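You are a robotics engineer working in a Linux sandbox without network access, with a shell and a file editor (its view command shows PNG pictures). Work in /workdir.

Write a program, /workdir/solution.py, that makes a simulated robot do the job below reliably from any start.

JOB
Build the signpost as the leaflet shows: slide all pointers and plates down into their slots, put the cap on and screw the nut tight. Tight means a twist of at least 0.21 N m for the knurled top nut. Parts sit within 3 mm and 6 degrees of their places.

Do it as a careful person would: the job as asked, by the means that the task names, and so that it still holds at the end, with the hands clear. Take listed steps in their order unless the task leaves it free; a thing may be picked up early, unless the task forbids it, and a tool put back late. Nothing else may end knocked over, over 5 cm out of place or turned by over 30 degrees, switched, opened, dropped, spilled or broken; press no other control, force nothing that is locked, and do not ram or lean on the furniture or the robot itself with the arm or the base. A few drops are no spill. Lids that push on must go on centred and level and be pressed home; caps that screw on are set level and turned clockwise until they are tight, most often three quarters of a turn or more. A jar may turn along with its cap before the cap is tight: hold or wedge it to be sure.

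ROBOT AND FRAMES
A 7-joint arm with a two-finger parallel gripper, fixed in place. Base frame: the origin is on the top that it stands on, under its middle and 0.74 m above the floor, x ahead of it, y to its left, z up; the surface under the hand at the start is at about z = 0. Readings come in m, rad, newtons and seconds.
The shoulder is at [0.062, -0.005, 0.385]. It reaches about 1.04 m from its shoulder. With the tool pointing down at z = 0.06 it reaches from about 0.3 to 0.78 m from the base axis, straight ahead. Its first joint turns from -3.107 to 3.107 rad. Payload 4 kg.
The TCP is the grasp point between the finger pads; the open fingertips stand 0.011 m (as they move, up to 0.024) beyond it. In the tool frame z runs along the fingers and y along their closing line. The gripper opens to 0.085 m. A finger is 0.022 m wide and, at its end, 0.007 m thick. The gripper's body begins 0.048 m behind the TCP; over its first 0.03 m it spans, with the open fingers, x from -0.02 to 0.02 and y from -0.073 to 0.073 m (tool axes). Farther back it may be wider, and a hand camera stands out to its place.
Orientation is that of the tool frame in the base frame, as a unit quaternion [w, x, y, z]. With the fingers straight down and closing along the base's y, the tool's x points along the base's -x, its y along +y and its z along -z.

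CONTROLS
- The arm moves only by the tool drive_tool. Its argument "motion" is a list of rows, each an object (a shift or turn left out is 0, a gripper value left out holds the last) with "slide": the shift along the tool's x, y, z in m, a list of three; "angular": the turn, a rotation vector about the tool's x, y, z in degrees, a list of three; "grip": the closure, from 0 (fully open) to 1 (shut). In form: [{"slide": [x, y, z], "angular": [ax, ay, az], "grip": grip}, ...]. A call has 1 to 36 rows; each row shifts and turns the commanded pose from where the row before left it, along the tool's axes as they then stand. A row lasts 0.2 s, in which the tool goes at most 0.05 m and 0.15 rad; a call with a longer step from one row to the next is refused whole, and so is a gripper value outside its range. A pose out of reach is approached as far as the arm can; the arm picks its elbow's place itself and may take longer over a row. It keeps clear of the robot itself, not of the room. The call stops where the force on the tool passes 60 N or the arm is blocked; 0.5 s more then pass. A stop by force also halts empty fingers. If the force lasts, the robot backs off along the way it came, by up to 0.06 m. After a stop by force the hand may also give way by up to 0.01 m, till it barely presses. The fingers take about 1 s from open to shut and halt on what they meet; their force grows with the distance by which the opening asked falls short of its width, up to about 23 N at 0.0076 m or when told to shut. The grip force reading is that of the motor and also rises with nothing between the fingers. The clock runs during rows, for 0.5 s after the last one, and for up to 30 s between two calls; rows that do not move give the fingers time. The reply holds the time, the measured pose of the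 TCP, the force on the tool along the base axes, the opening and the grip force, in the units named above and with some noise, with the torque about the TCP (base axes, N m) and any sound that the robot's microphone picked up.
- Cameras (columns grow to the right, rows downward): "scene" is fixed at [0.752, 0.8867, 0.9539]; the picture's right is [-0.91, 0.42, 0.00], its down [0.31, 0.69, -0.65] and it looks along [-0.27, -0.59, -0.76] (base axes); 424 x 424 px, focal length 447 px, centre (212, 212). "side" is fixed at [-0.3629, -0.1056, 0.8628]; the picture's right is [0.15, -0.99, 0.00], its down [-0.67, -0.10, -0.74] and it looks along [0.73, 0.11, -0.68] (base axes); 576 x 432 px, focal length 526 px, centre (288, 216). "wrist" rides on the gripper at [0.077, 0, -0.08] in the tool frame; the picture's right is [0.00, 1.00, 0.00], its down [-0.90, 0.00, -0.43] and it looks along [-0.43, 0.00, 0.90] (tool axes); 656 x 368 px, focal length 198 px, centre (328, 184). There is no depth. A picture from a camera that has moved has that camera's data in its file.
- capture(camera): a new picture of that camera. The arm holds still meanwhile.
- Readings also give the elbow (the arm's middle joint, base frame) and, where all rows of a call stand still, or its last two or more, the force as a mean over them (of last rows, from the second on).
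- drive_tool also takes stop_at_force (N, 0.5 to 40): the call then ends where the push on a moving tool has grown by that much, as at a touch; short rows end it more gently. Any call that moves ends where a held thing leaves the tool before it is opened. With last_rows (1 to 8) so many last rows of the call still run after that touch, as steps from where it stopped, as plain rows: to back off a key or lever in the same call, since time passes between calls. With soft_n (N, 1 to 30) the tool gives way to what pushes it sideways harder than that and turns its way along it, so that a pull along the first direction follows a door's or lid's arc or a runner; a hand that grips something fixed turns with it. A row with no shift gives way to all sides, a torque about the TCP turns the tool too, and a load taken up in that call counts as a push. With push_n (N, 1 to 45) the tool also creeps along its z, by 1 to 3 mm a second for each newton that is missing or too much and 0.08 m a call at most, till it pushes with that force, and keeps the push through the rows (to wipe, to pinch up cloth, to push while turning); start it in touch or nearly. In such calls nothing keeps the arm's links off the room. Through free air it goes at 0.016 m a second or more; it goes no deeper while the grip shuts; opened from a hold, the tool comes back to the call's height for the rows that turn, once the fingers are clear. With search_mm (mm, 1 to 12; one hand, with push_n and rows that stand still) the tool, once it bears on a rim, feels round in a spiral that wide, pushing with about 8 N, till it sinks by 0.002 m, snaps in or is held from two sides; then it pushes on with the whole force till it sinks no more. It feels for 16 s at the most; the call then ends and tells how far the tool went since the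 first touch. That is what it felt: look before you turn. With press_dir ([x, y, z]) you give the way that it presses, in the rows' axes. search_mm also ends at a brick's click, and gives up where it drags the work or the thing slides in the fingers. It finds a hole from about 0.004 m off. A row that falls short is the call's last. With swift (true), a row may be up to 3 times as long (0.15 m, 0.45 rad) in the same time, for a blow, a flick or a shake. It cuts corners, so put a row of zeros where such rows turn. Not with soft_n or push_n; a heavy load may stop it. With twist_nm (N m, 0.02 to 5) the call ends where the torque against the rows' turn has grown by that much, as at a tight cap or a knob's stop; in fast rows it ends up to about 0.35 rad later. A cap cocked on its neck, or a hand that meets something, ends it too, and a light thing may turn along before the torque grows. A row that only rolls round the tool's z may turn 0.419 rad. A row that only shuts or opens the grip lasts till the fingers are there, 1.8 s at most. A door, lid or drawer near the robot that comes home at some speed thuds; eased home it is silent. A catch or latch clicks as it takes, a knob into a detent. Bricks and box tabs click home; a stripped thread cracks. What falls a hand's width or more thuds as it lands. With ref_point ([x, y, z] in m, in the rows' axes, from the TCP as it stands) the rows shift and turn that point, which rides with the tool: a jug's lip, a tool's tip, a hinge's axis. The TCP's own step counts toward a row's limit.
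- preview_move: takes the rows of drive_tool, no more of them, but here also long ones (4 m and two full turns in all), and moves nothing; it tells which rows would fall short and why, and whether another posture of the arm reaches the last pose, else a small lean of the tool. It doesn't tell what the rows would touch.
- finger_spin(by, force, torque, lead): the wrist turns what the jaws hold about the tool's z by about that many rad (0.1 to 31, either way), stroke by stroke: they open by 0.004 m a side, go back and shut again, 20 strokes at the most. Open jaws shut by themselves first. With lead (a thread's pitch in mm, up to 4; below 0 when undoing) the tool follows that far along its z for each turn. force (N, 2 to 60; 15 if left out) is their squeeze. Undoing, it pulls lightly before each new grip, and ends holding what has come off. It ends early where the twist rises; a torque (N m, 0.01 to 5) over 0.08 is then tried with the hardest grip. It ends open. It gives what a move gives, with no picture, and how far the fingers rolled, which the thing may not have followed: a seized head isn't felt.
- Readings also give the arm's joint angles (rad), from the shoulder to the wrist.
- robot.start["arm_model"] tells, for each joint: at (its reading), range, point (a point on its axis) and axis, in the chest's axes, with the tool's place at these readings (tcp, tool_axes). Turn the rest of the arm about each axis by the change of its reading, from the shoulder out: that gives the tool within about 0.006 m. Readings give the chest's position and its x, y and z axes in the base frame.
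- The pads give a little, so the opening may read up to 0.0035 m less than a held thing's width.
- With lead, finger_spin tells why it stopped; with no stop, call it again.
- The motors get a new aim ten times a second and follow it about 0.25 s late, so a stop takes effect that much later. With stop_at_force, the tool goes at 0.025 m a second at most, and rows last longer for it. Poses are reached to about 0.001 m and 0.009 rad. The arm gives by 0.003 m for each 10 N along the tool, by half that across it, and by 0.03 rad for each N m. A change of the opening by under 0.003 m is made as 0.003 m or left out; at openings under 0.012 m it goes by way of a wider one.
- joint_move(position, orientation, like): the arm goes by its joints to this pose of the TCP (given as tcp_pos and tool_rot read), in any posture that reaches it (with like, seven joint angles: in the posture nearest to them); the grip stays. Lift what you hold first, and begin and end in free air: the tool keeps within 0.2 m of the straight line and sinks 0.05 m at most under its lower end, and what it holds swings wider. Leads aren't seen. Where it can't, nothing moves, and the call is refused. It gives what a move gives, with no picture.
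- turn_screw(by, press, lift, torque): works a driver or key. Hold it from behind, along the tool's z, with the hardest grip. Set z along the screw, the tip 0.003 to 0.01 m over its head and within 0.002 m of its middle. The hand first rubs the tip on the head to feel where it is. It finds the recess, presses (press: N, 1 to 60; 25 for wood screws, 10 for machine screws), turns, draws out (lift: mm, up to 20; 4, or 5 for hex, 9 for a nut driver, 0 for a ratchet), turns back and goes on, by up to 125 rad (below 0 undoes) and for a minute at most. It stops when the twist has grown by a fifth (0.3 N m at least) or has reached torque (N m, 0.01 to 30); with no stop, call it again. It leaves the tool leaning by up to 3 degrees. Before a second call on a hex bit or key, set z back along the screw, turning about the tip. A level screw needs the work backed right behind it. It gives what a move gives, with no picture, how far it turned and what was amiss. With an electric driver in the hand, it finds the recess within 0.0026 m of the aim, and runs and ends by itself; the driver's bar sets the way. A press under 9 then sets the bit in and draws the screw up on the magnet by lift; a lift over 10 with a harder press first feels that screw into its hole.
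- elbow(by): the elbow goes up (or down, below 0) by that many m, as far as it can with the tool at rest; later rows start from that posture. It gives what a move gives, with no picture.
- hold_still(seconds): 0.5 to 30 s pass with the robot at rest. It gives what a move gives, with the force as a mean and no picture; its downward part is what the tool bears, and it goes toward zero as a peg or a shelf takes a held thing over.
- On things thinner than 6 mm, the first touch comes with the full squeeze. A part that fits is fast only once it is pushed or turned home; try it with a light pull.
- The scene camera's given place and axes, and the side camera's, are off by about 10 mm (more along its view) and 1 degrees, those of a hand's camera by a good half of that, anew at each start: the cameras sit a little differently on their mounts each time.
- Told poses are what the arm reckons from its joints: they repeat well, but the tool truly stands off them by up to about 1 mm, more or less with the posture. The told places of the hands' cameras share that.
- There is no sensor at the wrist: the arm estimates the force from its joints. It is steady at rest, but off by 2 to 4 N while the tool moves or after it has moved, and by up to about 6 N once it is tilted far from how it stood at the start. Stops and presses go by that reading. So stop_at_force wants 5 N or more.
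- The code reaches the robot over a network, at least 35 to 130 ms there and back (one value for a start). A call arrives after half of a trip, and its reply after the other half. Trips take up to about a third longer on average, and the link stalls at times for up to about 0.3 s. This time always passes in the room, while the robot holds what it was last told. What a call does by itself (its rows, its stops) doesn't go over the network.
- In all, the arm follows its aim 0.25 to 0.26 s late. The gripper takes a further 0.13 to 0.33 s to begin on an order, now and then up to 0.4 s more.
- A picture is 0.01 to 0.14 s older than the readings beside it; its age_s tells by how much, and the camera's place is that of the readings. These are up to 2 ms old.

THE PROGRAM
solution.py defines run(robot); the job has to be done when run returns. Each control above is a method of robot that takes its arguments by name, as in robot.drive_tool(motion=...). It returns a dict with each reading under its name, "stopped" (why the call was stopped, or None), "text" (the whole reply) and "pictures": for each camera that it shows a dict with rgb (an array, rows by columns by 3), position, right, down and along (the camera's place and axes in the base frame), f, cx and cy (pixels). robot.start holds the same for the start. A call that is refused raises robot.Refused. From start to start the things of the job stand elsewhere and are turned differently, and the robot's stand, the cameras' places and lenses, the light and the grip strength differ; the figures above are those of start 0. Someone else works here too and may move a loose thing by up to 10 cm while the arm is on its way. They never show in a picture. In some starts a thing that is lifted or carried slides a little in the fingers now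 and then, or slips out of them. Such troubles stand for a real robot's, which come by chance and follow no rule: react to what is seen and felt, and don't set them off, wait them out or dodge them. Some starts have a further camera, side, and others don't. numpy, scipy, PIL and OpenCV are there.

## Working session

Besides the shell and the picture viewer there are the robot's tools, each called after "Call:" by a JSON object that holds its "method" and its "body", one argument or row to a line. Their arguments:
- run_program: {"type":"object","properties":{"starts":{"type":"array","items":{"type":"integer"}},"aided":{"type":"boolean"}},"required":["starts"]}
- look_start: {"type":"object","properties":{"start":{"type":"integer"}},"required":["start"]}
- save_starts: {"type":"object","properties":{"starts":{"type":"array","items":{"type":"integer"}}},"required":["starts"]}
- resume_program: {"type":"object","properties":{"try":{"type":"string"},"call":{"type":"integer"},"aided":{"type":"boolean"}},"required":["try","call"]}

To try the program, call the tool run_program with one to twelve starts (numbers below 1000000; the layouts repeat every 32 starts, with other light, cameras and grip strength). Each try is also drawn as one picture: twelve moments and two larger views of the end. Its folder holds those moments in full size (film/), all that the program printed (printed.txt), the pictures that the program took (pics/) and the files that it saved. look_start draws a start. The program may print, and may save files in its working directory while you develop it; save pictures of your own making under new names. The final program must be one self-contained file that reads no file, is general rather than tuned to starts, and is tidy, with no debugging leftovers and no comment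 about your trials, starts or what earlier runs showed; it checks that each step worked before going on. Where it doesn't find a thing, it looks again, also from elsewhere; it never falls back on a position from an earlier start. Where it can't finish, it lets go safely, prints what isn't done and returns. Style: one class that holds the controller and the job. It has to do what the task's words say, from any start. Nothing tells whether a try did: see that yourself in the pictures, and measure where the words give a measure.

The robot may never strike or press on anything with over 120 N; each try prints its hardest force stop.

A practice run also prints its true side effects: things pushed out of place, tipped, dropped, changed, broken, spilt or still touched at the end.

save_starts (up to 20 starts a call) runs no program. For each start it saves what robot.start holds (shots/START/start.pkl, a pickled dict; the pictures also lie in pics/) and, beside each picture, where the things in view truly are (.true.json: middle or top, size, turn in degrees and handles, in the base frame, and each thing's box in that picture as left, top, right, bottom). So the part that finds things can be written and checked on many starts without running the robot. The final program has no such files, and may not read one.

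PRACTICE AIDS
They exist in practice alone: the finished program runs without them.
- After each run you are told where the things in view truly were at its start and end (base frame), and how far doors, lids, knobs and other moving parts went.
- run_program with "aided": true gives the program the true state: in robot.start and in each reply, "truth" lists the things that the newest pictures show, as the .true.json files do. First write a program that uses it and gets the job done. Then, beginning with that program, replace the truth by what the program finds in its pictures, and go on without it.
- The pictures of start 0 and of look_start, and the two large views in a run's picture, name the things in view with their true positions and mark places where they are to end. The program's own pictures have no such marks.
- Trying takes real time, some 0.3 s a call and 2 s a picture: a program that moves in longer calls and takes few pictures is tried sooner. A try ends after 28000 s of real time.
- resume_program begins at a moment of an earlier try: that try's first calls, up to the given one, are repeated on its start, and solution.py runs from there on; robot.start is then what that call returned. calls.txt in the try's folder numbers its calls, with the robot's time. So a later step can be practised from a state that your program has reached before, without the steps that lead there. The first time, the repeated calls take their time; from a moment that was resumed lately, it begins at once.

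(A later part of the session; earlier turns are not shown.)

```bash
cd /workdir && cat src/c_vision.py
```

```text
# ---------------------------------------------------------------- pictures

def make_view(picture):
    """A picture with its camera, and a mask of the pixels that count."""
    rgb = picture['rgb'].astype(np.float32)
    pose = frame([picture['right'], picture['down'], picture['along']], picture['position'])
    return SimpleNamespace(rgb=rgb, pose=pose, focal=picture['f'], tool=None,
                           centre=np.array([picture['cx'] - 0.5, picture['cy'] - 0.5]),
                           clear=np.ones(rgb.shape[:2], np.float32), maps={})


def project(view, points):
    local = apply(inverse(view.pose), points)
    depth = local[..., 2:]
    return np.where(depth > 0.005, local[..., :2] / np.maximum(depth, 0.005) * view.focal + view.centre, -1e4)


def lookup(image, pixels):
    """The image's values at these pixels, zero outside it."""
    flat = pixels.reshape(-1, 2).astype(np.float32)
    padded = np.resize(flat, (len(flat) // 1024 + 1, 1024, 2))
    values = cv2.remap(image, padded, None, cv2.INTER_LINEAR)
    return values.reshape(-1, *image.shape[2:])[:len(flat)].reshape(*pixels.shape[:-1], *image.shape[2:])


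def paint(mask, view, point_sets, value):
    """Fill the outlines of convex point sets into a mask."""
    for points in point_sets:
        depth = apply(inverse(view.pose), points)[:, 2] - 0.01
        ahead, behind = points[depth > 0], points[depth <= 0]
        share = depth[depth > 0, None] / (depth[depth > 0, None] - depth[depth <= 0])
        cuts = ahead[:, None] + share[..., None] * (behind - ahead[:, None])
        if len(ahead):
            pixels = project(view, np.vstack([ahead, cuts.reshape(-1, 3)]))
            cv2.fillConvexPoly(mask, cv2.convexHull(np.round(pixels * 16).astype(np.int32)), value, shift=4)
    return mask


def tints(view):
    """Per pixel: redness, blueness and brightness (log ratios), measured against the wood in the picture."""
    if 'tints' not in view.maps:
        level = np.log(view.rgb + 8)
        red, green, blue = level.transpose(2, 0, 1)
        wood = level[(red > green + 0.1) & (green > blue + 0.15) & (view.clear > 0)]
        wood = wood if len(wood) > 500 else level.reshape(-1, 3)
        red, green, blue = (level - np.median(wood[wood[:, 1] >= np.median(wood[:, 1])], axis=0)).transpose(2, 0, 1)
        view.maps['tints'] = np.dstack([red - green, blue - green, green])
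    return view.maps['tints']


def ramp(value, low, high):
    return np.clip((value - low) / (high - low), 0, 1)


# Colours, as tests on a pixel's redness r, blueness b and brightness v.
COLOURS = {
    'green': lambda r, b, v: ramp(r + 0.4 * b, -0.15, -0.3) * ramp(b, 0.3, 0.15) * ramp(r, -0.1, -0.22),
    'blue': lambda r, b, v: ramp(b - r, 0.55, 0.85) * ramp(b, 0.35, 0.5) * ramp(r, 0.05, -0.1),
    'pink': lambda r, b, v: ramp(r, 0.08, 0.25) * ramp(b - 0.25 * r, 0.15, 0.3),
    'red': lambda r, b, v: ramp(r + 0.5 * b, 0.2, 0.38) * ramp(b - 0.25 * r, 0.22, 0.1) * ramp(b, -0.5, -0.35),
    'yellow': lambda r, b, v: ramp(b, -0.25, -0.5) * ramp(r + 0.3 * b, 0.08, -0.02) * ramp(r, -0.25, -0.15),
    'orange': lambda r, b, v: (ramp(b - 0.35 * ramp(v, -0.7, 0), -0.22, -0.45) * ramp(r + 0.25 * b, 0.1, 0.2)
                               * ramp(r + 0.5 * b, 0.5, 0.35)),
    'brown': lambda r, b, v: (ramp(r, -0.05, 0.03) * ramp(b, -0.5, -0.35) * ramp(r + 0.5 * b, 0.32, 0.22)
                              * ramp(v - r, -0.4, -1.1)),
    'black': lambda r, b, v: ramp(v, -0.3, -0.55) * ramp(b - r, 0.15, 0.35) * ramp(b, 0.52, 0.42) * ramp(b, 0.05, 0.15),
    'white': lambda r, b, v: ramp(v, -0.75, -0.45) * ramp(b - r, 0.1, 0.25) * ramp(b - r, 0.8, 0.65) * ramp(r, 0.1, 0),
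    'walnut': lambda r, b, v: ramp(r + 0.6 * b - 0.15 * v, 0.04, 0.17) * ramp(np.hypot(r - 0.1, b), 0.3, 0.2),
    'dark': lambda r, b, v: ramp(v, -0.2, -0.5) * ramp(b - r, 0.4, 0.6) * ramp(b - r, 1.25, 1.05),
    'grey': lambda r, b, v: ramp(v, -0.7, -0.4) * ramp(b - r, 0.2, 0.4)}


def shade(view, name):
    """How much each pixel looks like this colour, 0 to 1."""
    if name not in view.maps:
        like = COLOURS[name](*tints(view).transpose(2, 0, 1))
        if name == 'brown':                     # brown wood is all around, but only the pointer bears letters
            like = 0.5 * like + 2 * brown_lettering(view)
        view.maps[name] = (like * view.clear).astype(np.float32)
    return view.maps[name]


def brown_lettering(view):
    """How much each pixel looks like white print on a dark, warm ground."""
    red, blue, bright = cv2.GaussianBlur(tints(view), (0, 0), 0.7).transpose(2, 0, 1)
    disc = cv2.getStructuringElement(cv2.MORPH_ELLIPSE, (13, 13))
    paler, brighter = (cv2.morphologyEx(level, cv2.MORPH_TOPHAT, disc) for level in (blue - red, bright))
    ground = cv2.morphologyEx(red, cv2.MORPH_CLOSE, disc)
    return (ramp(paler, 0.1, 0.3) * ramp(brighter, 0.15, 0.4) * ramp(bright - brighter, -0.35, -0.55)
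            * ramp(ground, 0, 0.06) * ramp(ground, 0.45, 0.35) * ramp(blue - red, -0.15, 0.05))


def slopes(view):
    """The colour gradient's structure tensor (xx, xy, yy), squashed so that every clear edge counts alike."""
    if 'slopes' not in view.maps:
        smooth = cv2.GaussianBlur(np.sqrt(view.rgb), (0, 0), 1.0)
        dx, dy = (cv2.Sobel(smooth, -1, *order, scale=1 / 8) for order in ((1, 0), (0, 1)))
        tensor = np.dstack([(dx * dx).sum(2), (dx * dy).sum(2), (dy * dy).sum(2)])
        view.maps['slopes'] = tensor / (tensor[..., :1] + tensor[..., 2:] + 0.3) * view.clear[..., None]
    return view.maps['slopes']


def seen_edges(view, shape, pose, screens=()):
    """The shape's edge points that this view shows: in its own frame, as pixels, and the edges' normals."""
    eye = view.pose[:3, 3]
    if not len(shape.points):                   # a round shape has no edges but its outline
        pixels = project(view, apply(pose, shape.corners[0]))
        ring = cv2.convexHull(pixels.astype(np.float32), returnPoints=False).ravel()
        ring = np.r_[ring, ring[0]]
        run = np.r_[0, np.linalg.norm(np.diff(pixels[ring], axis=0), axis=1).cumsum()]
        own = np.array([np.interp(np.arange(48) / 48 * run[-1], run, values) for values in shape.corners[0][ring].T]).T
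        pixels = project(view, apply(pose, own))
        normals = unit(np.roll(pixels, 1, axis=0) - np.roll(pixels, -1, axis=0))[:, ::-1] * [1, -1]
        shown = lookup(view.clear, pixels) > 0.99
        return own[shown], pixels[shown], normals[shown]
    points = apply(pose, shape.points)
    pixels = project(view, points)
    along = project(view, points + shape.along @ pose[:3, :3].T * 1e-3) - pixels
    scale = view.focal * 1e-3 / np.linalg.norm(points - eye, axis=1)
    shown = (lookup(view.clear, pixels) > 0.99) & (np.linalg.norm(along, axis=1) > 0.1 * scale)
    for other, place in [(shape, pose), *screens]:
        shown &= ~blocked(other, place, eye, points, 0.997)
    return shape.points[shown], pixels[shown], unit(along[shown])[:, ::-1] * [1, -1]


def on_edge(view, pixels, normals):
    """How clearly the picture has an edge with these normals at these pixels (1 at best)."""
    tensor, (nx, ny) = lookup(slopes(view), pixels), normals.T
    across = tensor[..., 0] * nx * nx + 2 * tensor[..., 1] * nx * ny + tensor[..., 2] * ny * ny
    return 1.5 * across - 0.5 * (tensor[..., 0] + tensor[..., 2])


def edge_match(view, shape, pose, poses, screens=()):
    """For poses near the given one: the share of the shape's edges that lie on edges of the picture."""
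    own, _, normals = seen_edges(view, shape, pose, screens)
    if len(own) < 8:
        return np.zeros(len(poses))
    return on_edge(view, project(view, apply_each(poses, own)), normals).mean(1)


def explained(view, shape, pose):
    """How much of the picture's edges the shape accounts for at this pose, and in how many places it should."""
    _, pixels, normals = seen_edges(view, shape, pose)
    if not len(pixels):
        return 0, 1
    single = np.unique((pixels / 2).round(), axis=0, return_index=True)[1]
    return (on_edge(view, pixels[single], normals[single]) - 0.25).sum(), len(single)


def profiles(image, pixels, normals, offsets):
    """The image along each normal, smoothed a little along the edge."""
    sideways = normals[:, None, None, ::-1] * [1, -1] * np.array([-0.8, 0, 0.8])[:, None]
    return lookup(image, pixels[:, None, None] + normals[:, None, None] * offsets[:, None, None] + sideways).mean(2)


def peak(strength, offsets, span):
    """Per row, the offset and the height of the strongest peak, with near ones preferred."""
    inner = strength[:, 1:-1]
    crest = (inner >= strength[:, :-2]) & (inner >= strength[:, 2:])
    best = (inner * crest * np.exp(-0.5 * (offsets[1:-1] / span) ** 2)).argmax(1) + 1
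    before, at, after = (strength[np.arange(len(best)), best + k] for k in (-1, 0, 1))
    part = np.clip(0.5 * (before - after) / np.minimum(before - 2 * at + after, -1e-6), -1, 1)
    return offsets[best] + part * (offsets[1] - offsets[0]), at * crest.any(1)


def sharp_edges(view, shape, pose, span, screens=()):
    """Pair the shape's edge points with the picture's edges within span pixels: points, pixels, normals, weights."""
    own, pixels, normals = seen_edges(view, shape, pose, screens)
    offsets = np.arange(-span - 1, span + 1.01, 0.25)
    colours = profiles(view.rgb, pixels, normals, offsets)
    found, height = peak(np.linalg.norm(colours[:, 6:] - colours[:, :-6], axis=2), offsets[3:-3], span)
    return own, pixels + normals * found[:, None], normals, ramp(height, 5, 30)


def misfit(view, pose, pairs):
    """The distances in pixels between the shape's edges at this pose and the edges they were paired with."""
    own, pixels, normals, _ = pairs
    return ((project(view, apply(pose, own)) - pixels) * normals).sum(1)


def adjust(errors, start, sigma, scale):
    """A few robust Gauss-Newton steps. errors(x) gives distances and their weights; x is held near 0 by sigma."""
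    x = np.array(start, float)
    for _ in range(3):
        error, weight = errors(x)
        rates = np.array([(errors(x + 1e-6 * e)[0] - error) / 1e-6 for e in np.eye(len(x))])
        weight = weight / (1 + (error / scale) ** 2) ** 2 / (3 * scale) ** 2
        x -= np.linalg.solve((rates * weight) @ rates.T + np.diag(sigma ** -2.0),
                             rates @ (weight * error) + x / sigma ** 2)
    return x


def fit(shape, pose, views, sigma, spans, pair=sharp_edges, about=None, start=np.zeros(6)):
    """Move the shape onto its edges in the views. sigma says how far it may shift and turn in the frame 'about'."""
    about = pose if about is None else about
    rest = inverse(about) @ pose
    sigma, step = np.maximum(sigma, 1e-6), start
    for span in spans:
        pairs = [pair(view, shape, about @ nudge(step) @ rest, span) for view in views]
        weights = np.concatenate([p[3] for p in pairs])

        def errors(x):
            moved = about @ nudge(x) @ rest
            return np.concatenate([misfit(v, moved, p) for v, p in zip(views, pairs)]), weights
        step = adjust(errors, step, sigma, 0.4 * span)
    return about @ nudge(step) @ rest


def grid_of(*ranges):
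    """All combinations of values, from (half width, step) pairs."""
    axes = [np.arange(-round(half / step), round(half / step) + 1) * step for half, step in ranges]
    return np.stack(np.meshgrid(*axes, indexing='ij'), -1).reshape(-1, len(axes))


def post_in(view, guess, reach, headings):
    """The post's pose as this one view has it, and how well it matches."""
    best = (-1, guess)
    pixel = (view.pose[2, 3] - POST_TOP) / view.focal
    offsets = grid_of((reach, pixel), (reach, pixel))
    for degrees in headings:
        pose = guess @ turn('z', degrees)
        poses = np.tile(pose, (len(offsets), 1, 1))
        poses[:, :2, 3] += offsets
        match = edge_match(view, POST, pose, poses)
        best = max(best, (match.max(), poses[match.argmax()]), key=lambda b: b[0])
    return best[1], best[0]


def post_sites(views):
    """Places on the table that look like the post's dark foot under its bright top, best first."""
    cell = 0.005
    ground = np.dstack(np.meshgrid(np.arange(-0.2, 0.85, cell), np.arange(-0.85, 0.85, cell)))
    radius = np.hypot(*np.meshgrid(*[np.arange(-20, 21) * cell] * 2))

    def ring(view, name, level, low, high):
        kernel = ((radius >= low) & (radius < high)).astype(np.float32)
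        plan = lookup(shade(view, name), project(view, np.insert(ground, 2, level, axis=2)))
        return cv2.filter2D(plan, -1, kernel / kernel.sum())

    total = 0
    for view in views:
        foot = ring(view, 'dark', 0.008, 0.02, 0.05) - 1.5 * ring(view, 'dark', 0.008, 0.07, 0.09)
        top = ring(view, 'grey', POST_TOP, 0, 0.018) - ring(view, 'grey', POST_TOP, 0.03, 0.05)
        votes = np.clip(foot, 0, 1) * (0.3 + np.clip(cv2.dilate(top, np.ones((3, 3))), 0, 1))
        total = total + votes * 0.3 + cv2.dilate(votes, np.ones((9, 9))) ** 2
    total[np.linalg.norm(ground, axis=2) < 0.18] = 0
    sites = []
    for _ in range(4):
        cell_at = np.unravel_index(total.argmax(), total.shape)
        sites.append((ground[cell_at], total[cell_at]))
        total[np.linalg.norm(ground - ground[cell_at], axis=2) < 0.1] = 0
    return sites


def calibrate(views, mount, post, rough):
    """From views all round the post: the camera's true pose on the hand, the post's, and how well they match.
    rough says that neither is known well enough yet to pair the post's edges with those of the pictures."""
    x, sigma = np.zeros(9), np.array([0.008, 0.008, 0.012, 0.01, 0.01, 0.01, 0.02, 0.02, 0.1])

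    def post_at(x):
        for view in views:
            view.pose = view.tool @ mount @ nudge(x[:6])
        return post @ nudge([x[6], x[7], 0, 0, 0, x[8]])

    if rough:
        ways = [[post_in(view, post @ turn('z', side), 0.014, (-4, -2, 0, 2, 4)) for view in views]
                for side in (0, 90, 180, 270)]
        alone = [pose for pose, _ in max(ways, key=lambda way: sum(match for _, match in way))]
        post, top = alone[0], POST.points[POST.points[:, 2] > 0.1][::4]
        marks = [project(view, apply(pose, top)) for view, pose in zip(views, alone)]

        def mark_errors(x):
            points = apply(post_at(x), top)
            error = np.concatenate([(project(view, points) - mark).ravel() for view, mark in zip(views, marks)])
            return error, np.ones(len(error))
        for scale in (20, 5, 2):
            x = adjust(mark_errors, x, sigma, scale)
    for span in (3, 3, 2, 1.5, 1.2, 1.2):
        pairs = [sharp_edges(view, POST, post_at(x), span) for view in views]
        weights = np.concatenate([p[3] for p in pairs])
        x = adjust(lambda x: (np.concatenate([misfit(view, post_at(x), p) for view, p in zip(views, pairs)]), weights),
                   x, sigma, 0.4 * span)
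    pose = post_at(x)
    return mount @ nudge(x[:6]), pose, np.mean([edge_match(view, POST, pose, pose[None])[0] for view in views])


def surround(view, shape, pose):
    """Points, in the shape's frame, that this view shows just outside its outline."""
    own, _, normals = seen_edges(view, shape, pose)
    points, eye = apply(pose, own), view.pose[:3, 3]
    width = 0.002 + 2 * np.linalg.norm(points - eye, axis=1, keepdims=True) / view.focal
    both = np.vstack([points + side * width * (normals @ view.pose[:3, :2].T) for side in (1, -1)])
    return apply(inverse(pose), both[~blocked(shape, pose, eye, both, np.inf)])


def shown_size(view, shape, pose):
    """How large the view shows the shape: the root of its unhidden area in pixels."""
    pixels = project(view, apply(pose, shape.core))
    share = lookup(view.clear, pixels).mean()
    if share < 0.3 or np.abs(pixels).max() > 3000:
        return 0
    area = cv2.contourArea(cv2.convexHull(pixels.astype(np.float32)))
    return share * np.sqrt(area + 0.5 * np.ptp(pixels, axis=0).max())


def best_views(views, shape, pose, count):
    sizes = [shown_size(view, shape, pose) for view in views]
    return [views[k] for k in np.argsort(sizes)[::-1][:count] if sizes[k] > 0]


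def contrast(views, shape, colour, pose, poses):
    """For poses near the given one: how much more the shape has of the colour than its surround."""
    sums = np.zeros((2, 2, len(poses)))
    for view in views:
        weight = np.sqrt(shown_size(view, shape, pose))
        for side, points in enumerate((shape.core, surround(view, shape, pose))):
            if len(points):
                pixels = project(view, apply_each(poses, points))
                sums[side] += [weight * lookup(image, pixels).mean(1) for image in (shade(view, colour), view.clear)]
    inside, outside = sums[:, 0] / (sums[:, 1] + 0.3)
    return inside - outside


def likeness(views, shape, colour, pose):
    """How well the views show the shape at this pose, by its colour and by its edges (about 1 at best)."""
    if not views:
        return 0
    edges = np.average([edge_match(view, shape, pose, pose[None])[0] for view in views],
                       weights=[shown_size(view, shape, pose) + 1e-6 for view in views])
    return 0.5 * (contrast(views, shape, colour, pose, pose[None])[0] + edges)


def climb(score, about, own, sigma, chance):
    """The step for which the pose about @ step @ own scores best, from ever narrower random steps."""
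    mean, spread = np.zeros(6), np.array(sigma, float)
    for _ in range(8):
        steps = mean + spread * chance.normal(size=(150, 6))
        steps[0] = mean
        value = score(about @ nudge(mean) @ own, about @ nudges(steps) @ own) - 0.004 * ((steps / sigma) ** 2).sum(1)
        best = steps[np.argsort(value)[-15:]]
        mean, spread = best.mean(0), 0.7 * np.sqrt(((best - mean) ** 2).mean(0)) + 0.15 * spread
    return mean


def between_fingers(views, mount, name, grasped):
    """A held part's pose in the tool frame, given that in which it was grasped, and how well it matches. Between the
    pads it can only slide and pivot in their plane. The hand has moved between the views, so most of them share no
    edges but the part's."""
    kind = kind_of(name)
    shape, pads = FINE.get(kind, KINDS[kind].shape), shift(z=0.008)
    views = [SimpleNamespace(**{**vars(view), 'pose': mount}) for view in views]
    tensors = np.array([slopes(view) for view in views])
    median = (tensors[..., :1] + tensors[..., 2:]).argsort(0)[(len(views) - 1) // 2]
    steady = SimpleNamespace(**{**vars(views[0]), 'maps': {'slopes': np.take_along_axis(tensors, median[None], 0)[0]}})
    own, sight = inverse(pads) @ grasped, unit((grasped[:3, 3] - mount[:3, 3]) * [1, 0, 1])
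    band = grid_of((0.008, 0.0004)) * np.r_[np.cross([0, 1, 0], sight), 0, 0, 0]
    pivots = np.radians(np.r_[-26:0:2, -1, 0, 1, 2:27:2]) if kind != 'nut' else [0]
    cells = np.array([(0, 0, z, 0, pivot, 0) for z in np.arange(-0.006, 0.028, 0.003) for pivot in pivots])
    merits = np.concatenate([edge_match(steady, shape, pads @ nudge(cell) @ own, pads @ nudges(cell + band) @ own)
                             for cell in cells])
    steps, size, finds = (cells[:, None] + band).reshape(-1, 6), explained(steady, shape, grasped)[1], []
    for sigma, doubt in SLIPS if kind != 'nut' else SLIPS[:2]:
        left = merits - 0.01 * ((steps / sigma) ** 2).sum(1)
        for _ in range(4):
            start = steps[left.argmax()]
            left[(np.abs(steps - start) < [0.002, 1, 0.004, 1, 0.04, 1]).all(1)] = -np.inf
            pose = fit(shape, grasped, views, sigma, (1.5, 1.2, 1.2), about=pads, start=start)
            unlikely = doubt + 0.01 * ((step_of(inverse(pads) @ pose @ inverse(own)) / sigma) ** 2).sum()
            finds.append((0.25 + explained(steady, shape, pose)[0] / size - unlikely, pose))
    return best_of(finds)


def sites(views, name, post, count):
    """Places and headings on the table where the views show the thing's colour in about its size, best first."""
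    _, (length, width), levels, _ = KINDS[kind_of(name)]
    cell = 0.005
    ground = np.dstack(np.meshgrid(*[np.arange(-half, half, cell) for half in BENCH]))
    found = seen = 0
    for view in views:
        for level in levels:
            if level not in view.maps:
                view.maps[level] = project(view, apply(post, np.insert(ground, 2, level, axis=2))).astype(np.float32)
            found = found + lookup(shade(view, colour_of(name)), view.maps[level])
            seen = seen + lookup(view.clear, view.maps[level])
    plan = found / (seen + 0.5)
    reach = int((np.hypot(length, width) / 2 + 0.03) / cell)
    x, y = np.meshgrid(*[np.arange(-reach, reach + 1) * cell] * 2)
    headings, votes = np.arange(0, 180, 10), []
    for angle in np.radians(headings):
        out = np.maximum(np.abs(x * np.cos(angle) + y * np.sin(angle)) - length / 2,
                         np.abs(y * np.cos(angle) - x * np.sin(angle)) - width / 2)
        inner, outer = out < 0, (out > 0.012) & (out < 0.03)
        votes.append(cv2.filter2D(plan, -1, inner / inner.sum() - outer / outer.sum(), borderType=cv2.BORDER_CONSTANT))
    votes, found = np.array(votes), []
    for _ in range(count):
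        k, row, column = np.unravel_index(votes.argmax(), votes.shape)
        if votes[k, row, column] < max(0.03, 0.25 * found[0][1] if found else 0):
            break
        found.append((post @ shift(*ground[row, column]) @ turn('z', headings[k]), votes[k, row, column]))
        votes[:, np.linalg.norm(ground - ground[row, column], axis=2) < 0.25 * length + 0.02] = 0
    return [site for site, _ in found]


def hole_shown(views, pose):
    """How clearly the views that face the nut's underside show a dark hole in it, each from -1 to 1."""
    marks, total = apply(pose, np.vstack([np.zeros(3), lathe([(7.5, 0)], 8)[0]])), 0
    for view in views:
        facing = -unit(apply(inverse(pose), view.pose[:3, 3]))[2]
        middle, *ring = lookup(tints(view), project(view, marks))[:, 2]
        total += ramp(facing, 0.2, 0.5) * np.clip(4 * (min(ring) - middle), -1, 1)
    return total


def polish(views, name, pose):
    """The thing's pose on the edges near this pose, and its likeness there."""
    shape, _, _, rests = KINDS[kind_of(name)]
    near = best_views(views, shape, pose, 5)
    if not near:
        return 0, pose
    way = max(rests, key=lambda way: abs(0.01 + way.pose[2, :3] @ pose[2, :3]))
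    sigma = np.r_[0.008, 0.008, way.sigma[0], [way.sigma[1:].max()] * 2, 0.1]
    pose = fit(shape, pose, near[:3], sigma, (4, 3, 2, 1.5), about=shift(*apply(pose, way.middle)))
    sunk = max(0, -0.003 - apply(pose, np.vstack(shape.corners))[:, 2].min())
    score = likeness(near, shape, colour_of(name), pose) - 25 * sunk - 0.03 * (way is not rests[0])
    return score + (0.15 * hole_shown(near, pose) / len(near) if shape is NUT else 0), pose


def place_at(views, name, site, chance):
    """The thing's likeliest pose near a site, and its likeness there."""
    shape, (length, width), _, rests = KINDS[kind_of(name)]
    colour, tries = colour_of(name), []
    for way, degrees in [(way, degrees) for way in rests for degrees in way.headings]:
        about = site @ turn('z', degrees) @ shift(*apply(way.pose, way.middle))
        own = inverse(about) @ site @ turn('z', degrees) @ way.pose
        near = best_views(views, shape, about @ own, 5)
        if near:
            sigma = np.r_[0.006 + 0.08 * length, 0.008 + 0.3 * width, way.sigma, 0.08 + (0.003 + 0.1 * width) / length]
            step = climb(lambda pose, poses: contrast(near, shape, colour, pose, poses), about, own, sigma, chance)
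            tries += [polish(near, name, about @ nudge(step) @ turn('z', off) @ own) for off in (0, -8, 8)]
    score, pose = best_of(tries)
    if pose is not None and shape is NUT:
        others = [turn('z', degrees) @ way.pose for way in rests for degrees in way.headings]
        return best_of(tries + [polish(views, name, shift(*middle_of(name, pose)[:2]) @ other) for other in others])
    if pose is None or kind_of(name) not in ALIKE:
        return score, pose
    tries = [polish(views, name, pose @ other) for other in ALIKE[kind_of(name)]]
    near = best_views(views, shape, pose, 3)
    edges = np.array([sum(explained(view, FINE[kind_of(name)], pose)[0] for view in near) for _, pose in tries])
    return tries[np.argmax([score for score, _ in tries] + 0.3 * edges / max(edges.max(), 1))]


def best_of(finds):
    return max(finds, key=lambda found: found[0], default=(0, None))


def without(views, shape, pose, outside=False):
    """The views with this shape blanked out, or all that lies outside it."""
    cut = []
    for view in views:
        mask = paint(np.zeros(view.clear.shape, np.uint8), view, [apply(pose, c) for c in shape.corners], 1)
        keep = 1 - cv2.dilate(1 - mask if outside else mask, np.ones((3, 3)))
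        tints(view)
        maps = {key: image for key, image in view.maps.items() if key == 'tints' or not isinstance(key, str)}
        cut.append(SimpleNamespace(**{**vars(view), 'clear': view.clear * keep, 'maps': maps}))
    return cut


def legibility(views, name, pose):
    """For each view that shows a pointer at this pose: how well its words match the right way up and upside down."""
    words = np.zeros((60, 520), np.uint8)
    cv2.putText(words, WORDS[name], (10, 40), cv2.FONT_HERSHEY_SIMPLEX, 1.2, 255, 4, cv2.LINE_AA)
    left, _, width, _ = cv2.boundingRect(words)
    patterns = [cv2.GaussianBlur(cv2.resize(words[:, left:left + width].astype(np.float32), size,
                                            interpolation=cv2.INTER_AREA), (0, 0), 2)
                for size in product((276, 284, 292), (46, 53, 60))]
    matches = [(0, 0)]
    for view in best_views(views, POINTER, pose, 3):
        side = 1 if apply(inverse(pose), view.pose[:3, 3])[1] > 0 else -1
        x, z = np.meshgrid(np.arange(25, 188, 0.5)[::-side], np.arange(18, -18, -0.5))
        pixels = project(view, apply(pose, np.dstack([x, np.full(x.shape, 2 * side), z]) / 1000))
        face = lookup(view.rgb, pixels)[..., 1]
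        ink = (face - np.median(face)) * lookup(view.clear, pixels) * (-1 if name == 'yellow pointer' else 1)
        matches.append([max(cv2.matchTemplate(ink[::way, ::way].copy(), pattern, cv2.TM_CCOEFF_NORMED).max()
                            for pattern in patterns) for way in (1, -1)])
    return np.array(matches)


def top_heaviness(views, pose):
    """How much bolder the house name plate's top line is than its bottom line, as far as the views show its face."""
    y, z = np.meshgrid(np.arange(-26, 26, 0.5), np.arange(15, 27))
    lead = 0
    for view in best_views(views, PLATE, pose, 3):
        if unit(apply(inverse(pose), view.pose[:3, 3]))[0] > 0.3:
            lines = [np.dstack([np.full(y.shape, 11), y, way * z]) / 1000 for way in (1, -1)]
            pixels = project(view, apply(pose, lines))
            top, bottom = lookup(tints(view), pixels)[..., 2].std(2).mean(1)
            lead += (top - bottom) * (lookup(view.clear, pixels).min() > 0.99)
    return lead
```

```bash
cd /workdir && cat src/d_arm.py src/e_ctrl.py
```

```text
# ---------------------------------------------------------------- the arm

def arm_model(start):
    """The joints' axes at the start's readings, in the base frame, and what the closed-form solver needs."""
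    told = start['arm_model']
    chest = frame(start['chest axes'], start['chest position'])
    axes = unit(np.array(told['axis']) @ chest[:3, :3].T)
    arm = SimpleNamespace(at=np.array(told['at']), limits=np.array(told['range']), points=apply(chest, told['point']),
                          axes=axes, cross=np.array([np.cross(np.eye(3), a) for a in axes]),
                          tool=chest @ frame(told['tool_axes'], told['tcp']))
    tool, joints, _ = forward(arm, np.zeros(7))
    arm.shoulder = np.r_[joints[0, 0, :2], joints[0, 1, 2]]
    arm.upper, arm.fore, arm.hand = np.diff(np.r_[joints[0, [1, 3, 5], 2], tool[0, 2, 3]])
    arm.upright = tool[0, :3, :3]
    return arm


def forward(arm, angles):
    """For rows of joint angles: the tool's poses, and the joints' points and axes."""
    change = np.atleast_2d(angles) - arm.at
    moved = np.tile(np.eye(4), (len(change), 1, 1))
    points, axes = np.empty((2, len(change), 7, 3))
    for j, (point, cross) in enumerate(zip(arm.points, arm.cross)):
        points[:, j] = moved[:, :3, :3] @ point + moved[:, :3, 3]
        axes[:, j] = moved[:, :3, :3] @ arm.axes[j]
        angle = change[:, j, None, None]
        moved[:, :3, :3] = moved[:, :3, :3] @ (np.eye(3) + np.sin(angle) * cross + (1 - np.cos(angle)) * cross @ cross)
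        moved[:, :3, 3] = points[:, j] - moved[:, :3, :3] @ point
    return moved @ arm.tool, points, axes


def settle(arm, poses, angles, steps=8):
    """The joint angles near the given ones that reach the poses, and by how far they miss."""
    angles = np.atleast_2d(angles).copy()
    for _ in range(steps):
        tool, points, axes = forward(arm, angles)
        twist = Rotation.from_matrix(poses[..., :3, :3] @ tool[:, :3, :3].transpose(0, 2, 1)).as_rotvec()
        error = np.c_[poses[..., :3, 3] - tool[:, :3, 3], 0.3 * twist]
        rates = np.concatenate([np.cross(axes, tool[:, None, :3, 3] - points), 0.3 * axes], 2)
        pull = np.linalg.solve(rates.transpose(0, 2, 1) @ rates + 1e-4 * np.eye(6), error[..., None])
        angles += np.clip((rates @ pull)[..., 0], -0.3, 0.3)
    return angles, np.linalg.norm(error, axis=1)


def postures(arm, poses, swivel):
    """Closed-form joint angles with the elbow swung out of the vertical by swivel, leaving out the small
    offsets of the links. The wrist always bends the same way. Rows out of reach have a straight elbow."""
    reach = poses[:, :3, 3] - arm.hand * poses[:, :3, 2] - arm.shoulder
    length = np.linalg.norm(reach, axis=1)
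    way = unit(reach)
    above = unit(UP - way * way[:, 2:])
    lift = np.arccos(np.clip((arm.upper ** 2 + length ** 2 - arm.fore ** 2) / (2 * arm.upper * length), -1, 1))
    aside = np.cos(swivel) * above + np.sin(swivel) * np.cross(way, above)
    upper = np.cos(lift)[:, None] * way + np.sin(lift)[:, None] * aside
    ahead = np.where((upper[:, :2] * way[:, :2]).sum(1) < 0, -1, 1)
    first, second = np.arctan2(ahead * upper[:, 1], ahead * upper[:, 0]), ahead * np.arccos(upper[:, 2].clip(-1, 1))
    fore = Rotation.from_euler('ZY', np.c_[first, second]).inv().apply(unit(reach - arm.upper * upper))
    third, fourth = -np.arctan2(fore[:, 1], fore[:, 0]), np.arccos(fore[:, 2].clip(-1, 1))
    elbow = Rotation.from_euler('ZY', np.c_[first, second]) * Rotation.from_euler('ZY', np.c_[-third, fourth])
    wrist = elbow.inv().as_matrix() @ poses[:, :3, :3] @ arm.upright.T
    return np.c_[first, second, third, fourth, -np.arctan2(wrist[:, 1, 2], wrist[:, 0, 2]),
                 np.arccos(wrist[:, 2, 2].clip(-1, 1)), -np.arctan2(wrist[:, 2, 1], -wrist[:, 2, 0])]


def strain(arm, angles):
    """How awkward postures are: 0 well inside the joints' ranges, infinite outside them."""
    room = np.minimum(angles - arm.limits[:, 0] - [0, 0, 0, 0.17, 0, 0, 0], arm.limits[:, 1] - angles)
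    return np.where(room.min(-1) > 0.03, (np.maximum(0, 1 - room / 0.4) ** 2).sum(-1), np.inf)


def box(pose, low, high):
    """An obstacle: the box from low to high (mm) in the frame of the pose."""
    low, high = np.array(low) / 1000, np.array(high) / 1000
    return SimpleNamespace(local=inverse(pose @ shift(*(low + high) / 2)), half=(high - low) / 2)


def gaps(balls, boxes):
    """For rows of balls: each row's least gap to any of the boxes, up to FAR."""
    def distance(points, obstacle):
        out = np.abs(apply(obstacle.local, points)) - obstacle.half
        return np.sqrt((np.maximum(out, 0) ** 2).sum(-1)) + np.minimum(out.max(-1), 0)
    middle = balls[..., :3].mean(1)
    size = (np.linalg.norm(balls[..., :3] - middle[:, None], axis=2) + balls[..., 3]).max(1)
    least = np.full(len(balls), FAR)
    for obstacle in boxes:
        near = distance(middle, obstacle) - size < least
        if near.any():
            least[near] = np.minimum(least[near], (distance(balls[near, :, :3], obstacle) - balls[near, :, 3]).min(1))
    return least


def carried(poses, balls):
    """Balls of the tool frame, placed at each of the poses."""
    centres = apply_each(poses, balls[:, :3])
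    return np.concatenate([centres, np.broadcast_to(balls[:, 3:], (*centres.shape[:2], 1))], 2)


def arm_balls(points):
    """The arm as balls, from its joints' points; the first six are the upper arm and the elbow."""
    links = [(1, 3, s, 0.058) for s in (0.2, 0.36, 0.52, 0.68, 0.84)] + [(3, 5, 0, 0.072)]
    links += [(3, 5, s, 0.052) for s in (0.2, 0.4, 0.6, 0.8)] + [(5, 6, 0, 0.057)]
    links += [(5, 6, s, 0.045) for s in (0.25, 0.5, 0.75)]
    a, b, share, radius = np.array(links).T
    centres = points[:, a.astype(int)] * (1 - share[:, None]) + points[:, b.astype(int)] * share[:, None]
    return np.concatenate([centres, np.broadcast_to(radius[:, None], (*centres.shape[:2], 1))], 2)


FAR = 0.08
ROBOT_STAND = [box(np.eye(4), (-105, -145, 0), (120, 225, 103)), box(np.eye(4), (-85, 145, 0), (-15, 215, 1500))]
ROBOT_COLUMN = box(np.eye(4), (5, -55, 0), (115, 55, 440))
TABLE = box(np.eye(4), (-3000, -3000, -1000), (3000, 3000, 0))


def stance_costs(kind):
    """For each stance and hold: what it costs to set the part down so from that hold."""
    holds, costs = HOLDS[kind], []
    for stance, cost in STANCES[kind]:
        gap = np.zeros(len(holds.gape))
        for gape in np.unique(holds.gape):
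            rows = holds.gape == gape
            gap[rows] = gaps(carried(stance @ holds.grip[rows], hand_balls(gape)), [TABLE])
        slant = np.arccos(-(stance @ holds.grip)[:, 2, 2].clip(-1, 1))
        costs.append(np.where((gap > 0.001) & (slant < 1.65), cost + 0.3 * slant, np.inf))
    return np.array(costs)


SETTING_DOWN = {kind: stance_costs(kind) for kind in STANCES}


# ---------------------------------------------------------------- the controller and the job

BACK = 0.05                     # the hand's straight way to a part and away from it
LIFT = 0.045                    # a part's straight way up from the table
HOVER = 0.03                    # and down to the post
ENGAGED = 0.04                  # a T that is this deep in its slot slides on by itself
STRAIGHT_WRIST = 0.2            # rad; with its wrist straighter than this, a pose does not fix the arm's posture
LEVERS = np.array([3, 3, 2, 2, 1.2, 1.2, 0.6])      # about how far each joint moves the hand, in proportion
DOUBTFUL = 0.25                 # a likeness that is worth a closer look
REGRASP = 4                     # what setting a part down to grasp it anew counts among the costs

Setback = RuntimeError          # a step did not work: the job looks again and takes another go at it


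class SignpostBuilder:
    """The controller and the job."""

    def __init__(self, robot):
        self.robot = robot
        self.arm = arm_model(robot.start)
        self.chance = np.random.default_rng(0)
        self.read(robot.start)
        self.aim = self.tool                    # the commanded pose
        self.mount = None                       # the hand camera's pose in the tool frame
        self.post = None
        self.room = [TABLE]                     # what never moves, as boxes
        self.things = {}                        # where the other things were last seen
        self.done = []
        self.on_post = None                     # the part that went to the post and is yet to be checked there
        self.held = None                        # the part in the hand, and its hold
        self.hold = None
        self.grasped = None                     # its pose in the tool frame at the grasp, and as last measured
        self.in_hand = None

    # ------------------------------------------------------------ moving

    def read(self, reply):
        w, x, y, z = reply['tool_rot']
        self.tool = frame(Rotation.from_quat([x, y, z, w]).as_matrix().T, reply['tcp_pos'])
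        self.angles = np.array(reply['joint angles'])
        self.opening = reply['width']
        self.reply = reply
        return reply

    def drive(self, poses, step=0.02, **options):
        """Go straight from pose to pose. Tells why the arm stopped short, or None."""
        rows, at = [], self.aim
        for goal in poses:
            change = step_of(inverse(at) @ goal)
            count = int(np.ceil(max(np.linalg.norm(change[:3]) / step, np.linalg.norm(change[3:]) / 0.1, 1)))
            rows += [at @ nudge(change * (k + 1) / count) for k in range(count)]
            at = goal
        for first in range(0, len(rows), 36):
            part = rows[first:first + 36]
            steps = [step_of(inverse(a) @ b) for a, b in zip([self.aim] + part, part)]
            motion = [{'slide': s[:3].tolist(), 'angular': np.degrees(s[3:]).tolist()} for s in steps]
            stopped = self.read(self.robot.drive_tool(motion=motion, **options))['stopped']
            if stopped or np.abs(step_of(inverse(part[-1]) @ self.tool) / [1, 1, 1, 8, 8, 8]).max() > 0.006:
                self.aim = self.tool
                return stopped or 'it fell short'
            self.aim = part[-1]
        return None

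    def move(self, *poses, **options):
        """Drive through free air."""
        stopped = self.drive(poses, **options)
        if stopped:
            raise Setback(f'the arm stopped: {stopped}')

    def set_fingers(self, opening):
        self.read(self.robot.drive_tool(motion=[{'grip': float(np.clip(1 - opening / 0.085, 0, 1))}]))

    def obstacles(self, without=(), things=None):
        boxes = list(self.room)
        if self.post is not None and 'leaflet' not in self.things:
            boxes.append(box(self.post, (-650, 100, 0), (650, 440, 275)))
        for name, pose in (self.things if things is None else things).items():
            if name != self.held and name not in without:
                fall = pose[2, 3] - seat_of(name)[2, 3] if name == self.on_post else 0      # it may yet slide down
                boxes += [box(shift(z=-down) @ pose, *bounds) for bounds in BULK[kind_of(name)]
                          for down in np.linspace(0, fall, int(abs(fall) / 0.02 + 1.9))]
        return boxes

    def own_balls(self):
        """The hand and its load as balls in the tool frame."""
        balls = hand_balls(self.opening)
        return np.vstack([balls, carried(self.in_hand[None], BALLS[kind_of(self.held)])[0]]) if self.held else balls

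    def arm_gap(self, angles, boxes, balls):
        """The least gap of the arm's links to the boxes, and of the hand's balls to the arm itself."""
        tool, points, _ = forward(self.arm, angles)
        links, hand = arm_balls(points), carried(tool, balls[::3])
        own = np.linalg.norm(hand[:, :, None, :3] - links[:, None, :9, :3], axis=3)
        own = (own - hand[:, :, None, 3] - links[:, None, :9, 3]).min((1, 2))
        return np.min([gaps(links[:, :10], boxes + ROBOT_STAND), gaps(links[:, 10:], boxes + ROBOT_STAND),
                       gaps(links[:, 6:], [ROBOT_COLUMN]), own], 0)

    @staticmethod
    def hand_gap(poses, boxes, balls):
        return gaps(carried(poses, balls), boxes + ROBOT_STAND + [ROBOT_COLUMN])

    def room_at(self, poses):
        """The gap that the arm, the hand and its load would keep to everything at these poses close by."""
        boxes, balls = self.obstacles(), self.own_balls()
        angles, miss = settle(self.arm, poses, np.tile(self.angles, (len(poses), 1)))
        gap = np.minimum(self.hand_gap(poses, boxes, balls), self.arm_gap(angles, boxes, balls))
        return np.where((miss < 1e-3) & np.isfinite(strain(self.arm, angles)), gap, -1)

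    def posture_costs(self, chains):
        """For chains of tool poses that are driven in one posture: all postures' joint angles, and their costs."""
        angles, costs = [], []
        for swivel in (0, 0.35, -0.35, 0.7, -0.7):
            chain = postures(self.arm, chains.reshape(-1, 4, 4), swivel).reshape(*chains.shape[:2], 7)
            jump = np.abs(np.diff(chain, axis=1, prepend=chain[:, :1])).max((1, 2))
            angles.append(chain)
            costs.append(np.where(jump < 1.2, strain(self.arm, chain).max(1), np.inf)
                         + abs(swivel) + 2 * (chain[..., 5].min(1) < STRAIGHT_WRIST))
        return np.stack(angles, 1), np.stack(costs, 1)

    def reach_costs(self, chains, costs):
        """The costs of the chains with that of their best posture, not yet minding what the arm may meet."""
        costs = np.array(costs, float)
        open_ = np.isfinite(costs)
        if open_.any():
            costs[open_] += self.posture_costs(chains[open_])[1].min(1)
        return costs

    def choose(self, chains, costs, boxes, balls, travel_cost=0.1):
        """The cheapest chain of tool poses that the arm can follow: its index and first joint angles, or None."""
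        indices = np.flatnonzero(np.isfinite(costs))
        if not len(indices):
            return None
        angles, extra = self.posture_costs(chains[indices])
        total = extra + np.asarray(costs)[indices, None] + travel_cost * np.abs(angles[:, :, 0] - self.angles).max(2)
        order = np.argsort(total, axis=None)[:min(np.isfinite(total).sum(), 1200)]
        for first in range(0, len(order), 40):
            index, posture = np.unravel_index(order[first:first + 40], total.shape)
            exact, miss = settle(self.arm, np.vstack(chains[indices[index]]), np.vstack(angles[index, posture]))
            fine = (miss < 5e-4) & np.isfinite(strain(self.arm, exact)) & (self.arm_gap(exact, boxes, balls) > 0.008)
            for k in np.flatnonzero(fine.reshape(len(index), -1).all(1)):
                return indices[index[k]], exact[k * chains.shape[1]]
        return None

    def route(self, goal, detour):
        """Joint angles to pass, from where the arm is to the goal, that keep it and its load clear of everything.
        detour rules out the plain ways."""
        boxes, balls = self.obstacles(), self.own_balls()
        ends = np.array([self.angles, goal])

        def gaps_at(angles):
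            tool = forward(self.arm, angles)[0]
            return tool[:, :3, 3], np.c_[self.hand_gap(tool, boxes, balls), self.arm_gap(angles, boxes, balls)]
        end_places, end_gaps = gaps_at(ends)

        def free(a, b):
            count = int(np.abs((b - a) * LEVERS).sum() / 0.08) + 2
            places, found = gaps_at(np.linspace(a, b, count))
            away = np.linalg.norm(places[:, None] - end_places, axis=2, keepdims=True)
            return (found >= np.minimum((end_gaps - 0.003 + 0.1 * away).min(1), 0.025)).all()

        def raised(angles, height):
            pose = forward(self.arm, angles)[0][0]
            outward = np.linalg.norm(pose[:2, 3]) - np.clip(np.linalg.norm(pose[:2, 3]), 0.4, 0.55)
            pose[:3, 3] += height * (UP - 1.5 * outward * unit(pose[:3, 3] * [1, 1, 0]))
            return np.clip(settle(self.arm, pose, angles, 5)[0][0], *(self.arm.limits + [0.05, -0.05]).T)

        if not detour and free(*ends):
            return [goal]
        first, last = ([end] + [r for r in (raised(end, h) for h in (0.06, 0.12, 0.2, 0.3))
                                if r[5] > STRAIGHT_WRIST and free(end, r)] for end in ends)
        for _, i, j in sorted((i + j, i, j) for i in range(len(first)) for j in range(len(last)))[1:]:
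            if not detour and free(first[i], last[j]):
                return [first[i]][:i] + [last[j]][:j] + [goal]
        return self.explore(first, last, free)

    def explore(self, first, last, free):
        """Grow random trees of postures from both ends of a way until they meet. Each begins with an end and the
        postures that are free from it. Gives the corners of the way, at least two, or None."""
        trees = [[[end]] + [[end, angles] for angles in near] for end, *near in (first, last)]

        def nearest(tree, angles):
            return min(tree, key=lambda way: np.linalg.norm((way[-1] - angles) * LEVERS))
        for side in [0, 1] * 400:
            tree = trees[1 - side if self.chance.random() < 0.2 else side]
            target = self.chance.normal(tree[self.chance.integers(len(tree))][-1], self.chance.uniform(0.1, 0.9))
            way = nearest(trees[side], target)
            steps = (way[-1] + share * (target - way[-1]) for share in (1, 0.4, 0.15))
            angles = next((step for step in steps if np.isfinite(strain(self.arm, step)) and step[5] > STRAIGHT_WRIST
                           and free(way[-1], step)), None)
            if angles is None:
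                continue
            trees[side].append(way + [angles])
            other = nearest(trees[1 - side], angles)
            if free(angles, other[-1]):
                way = (way + [angles] + other[::-1])[::1 - 2 * side]
                for k in range(len(way) - 2, 0, -1):
                    if len(way) > 3 and free(way[k - 1], way[k + 1]):
                        del way[k]
                return way[1:]
        return None

    def swing(self, pose, angles):
        """Take the arm by its joints to the pose, in this posture. Tells whether the robot took the order."""
        x, y, z, w = Rotation.from_matrix(pose[:3, :3]).as_quat().tolist()
        try:
            reply = self.robot.joint_move(position=pose[:3, 3].tolist(), orientation=[w, x, y, z], like=angles.tolist())
        except self.robot.Refused:
            return False
        self.read(reply)
        self.aim = self.tool if reply['stopped'] else pose
        if reply['stopped']:
            raise Setback(f'the arm stopped: {reply["stopped"]}')
        return True

    def travel(self, pose, corners):
        """Bring the tool to the pose, by way of these joint angles. Tells whether it got there."""
        for corner in corners:
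            count = int(np.abs((corner - self.angles) * [1, 1, 1, 1, 0.7, 0.7, 0.4]).max() / 0.9) + 1
            for angles in np.linspace(self.angles, corner, count + 1)[1:-1]:
                if abs(angles[5]) > STRAIGHT_WRIST:
                    self.swing(forward(self.arm, angles)[0][0], angles)
            if not self.swing(pose if corner is corners[-1] else forward(self.arm, corner)[0][0], corner):
                return False
        return True

    def get_clear(self):
        """Draw the hand up or back until it is in free air."""
        for _ in range(6):
            ways = np.array([self.aim, shift(z=0.025) @ self.aim, self.aim @ shift(z=-0.025)])
            gap = self.hand_gap(ways, self.obstacles(), self.own_balls())
            if gap[0] > 0.001:
                return
            self.drive([ways[1 + gap[1:].argmax()]], step=0.01, stop_at_force=10)

    def go_to_best(self, chains, costs, travel_cost=0.1):
        """Travel to the start of the cheapest of these chains that the arm can get to and follow. Gives its index."""
        costs = np.array(costs, float)
        self.get_clear()
        for _ in range(8):
            choice = self.choose(chains, costs, self.obstacles(), self.own_balls(), travel_cost)
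            if choice is None:
                break
            index, goal = choice
            for detour in (False, True):
                corners = self.route(goal, detour)
                if corners is None:
                    break
                if self.travel(chains[index, 0], corners):
                    return index
            costs[index] = np.inf
        raise Setback('no clear way for the arm')

    def go_to_free(self, poses, costs):
        clear = self.hand_gap(poses, self.obstacles(), self.own_balls()) > 0.025
        return self.go_to_best(poses[:, None], np.where(clear, costs, np.inf), 0.3)
```

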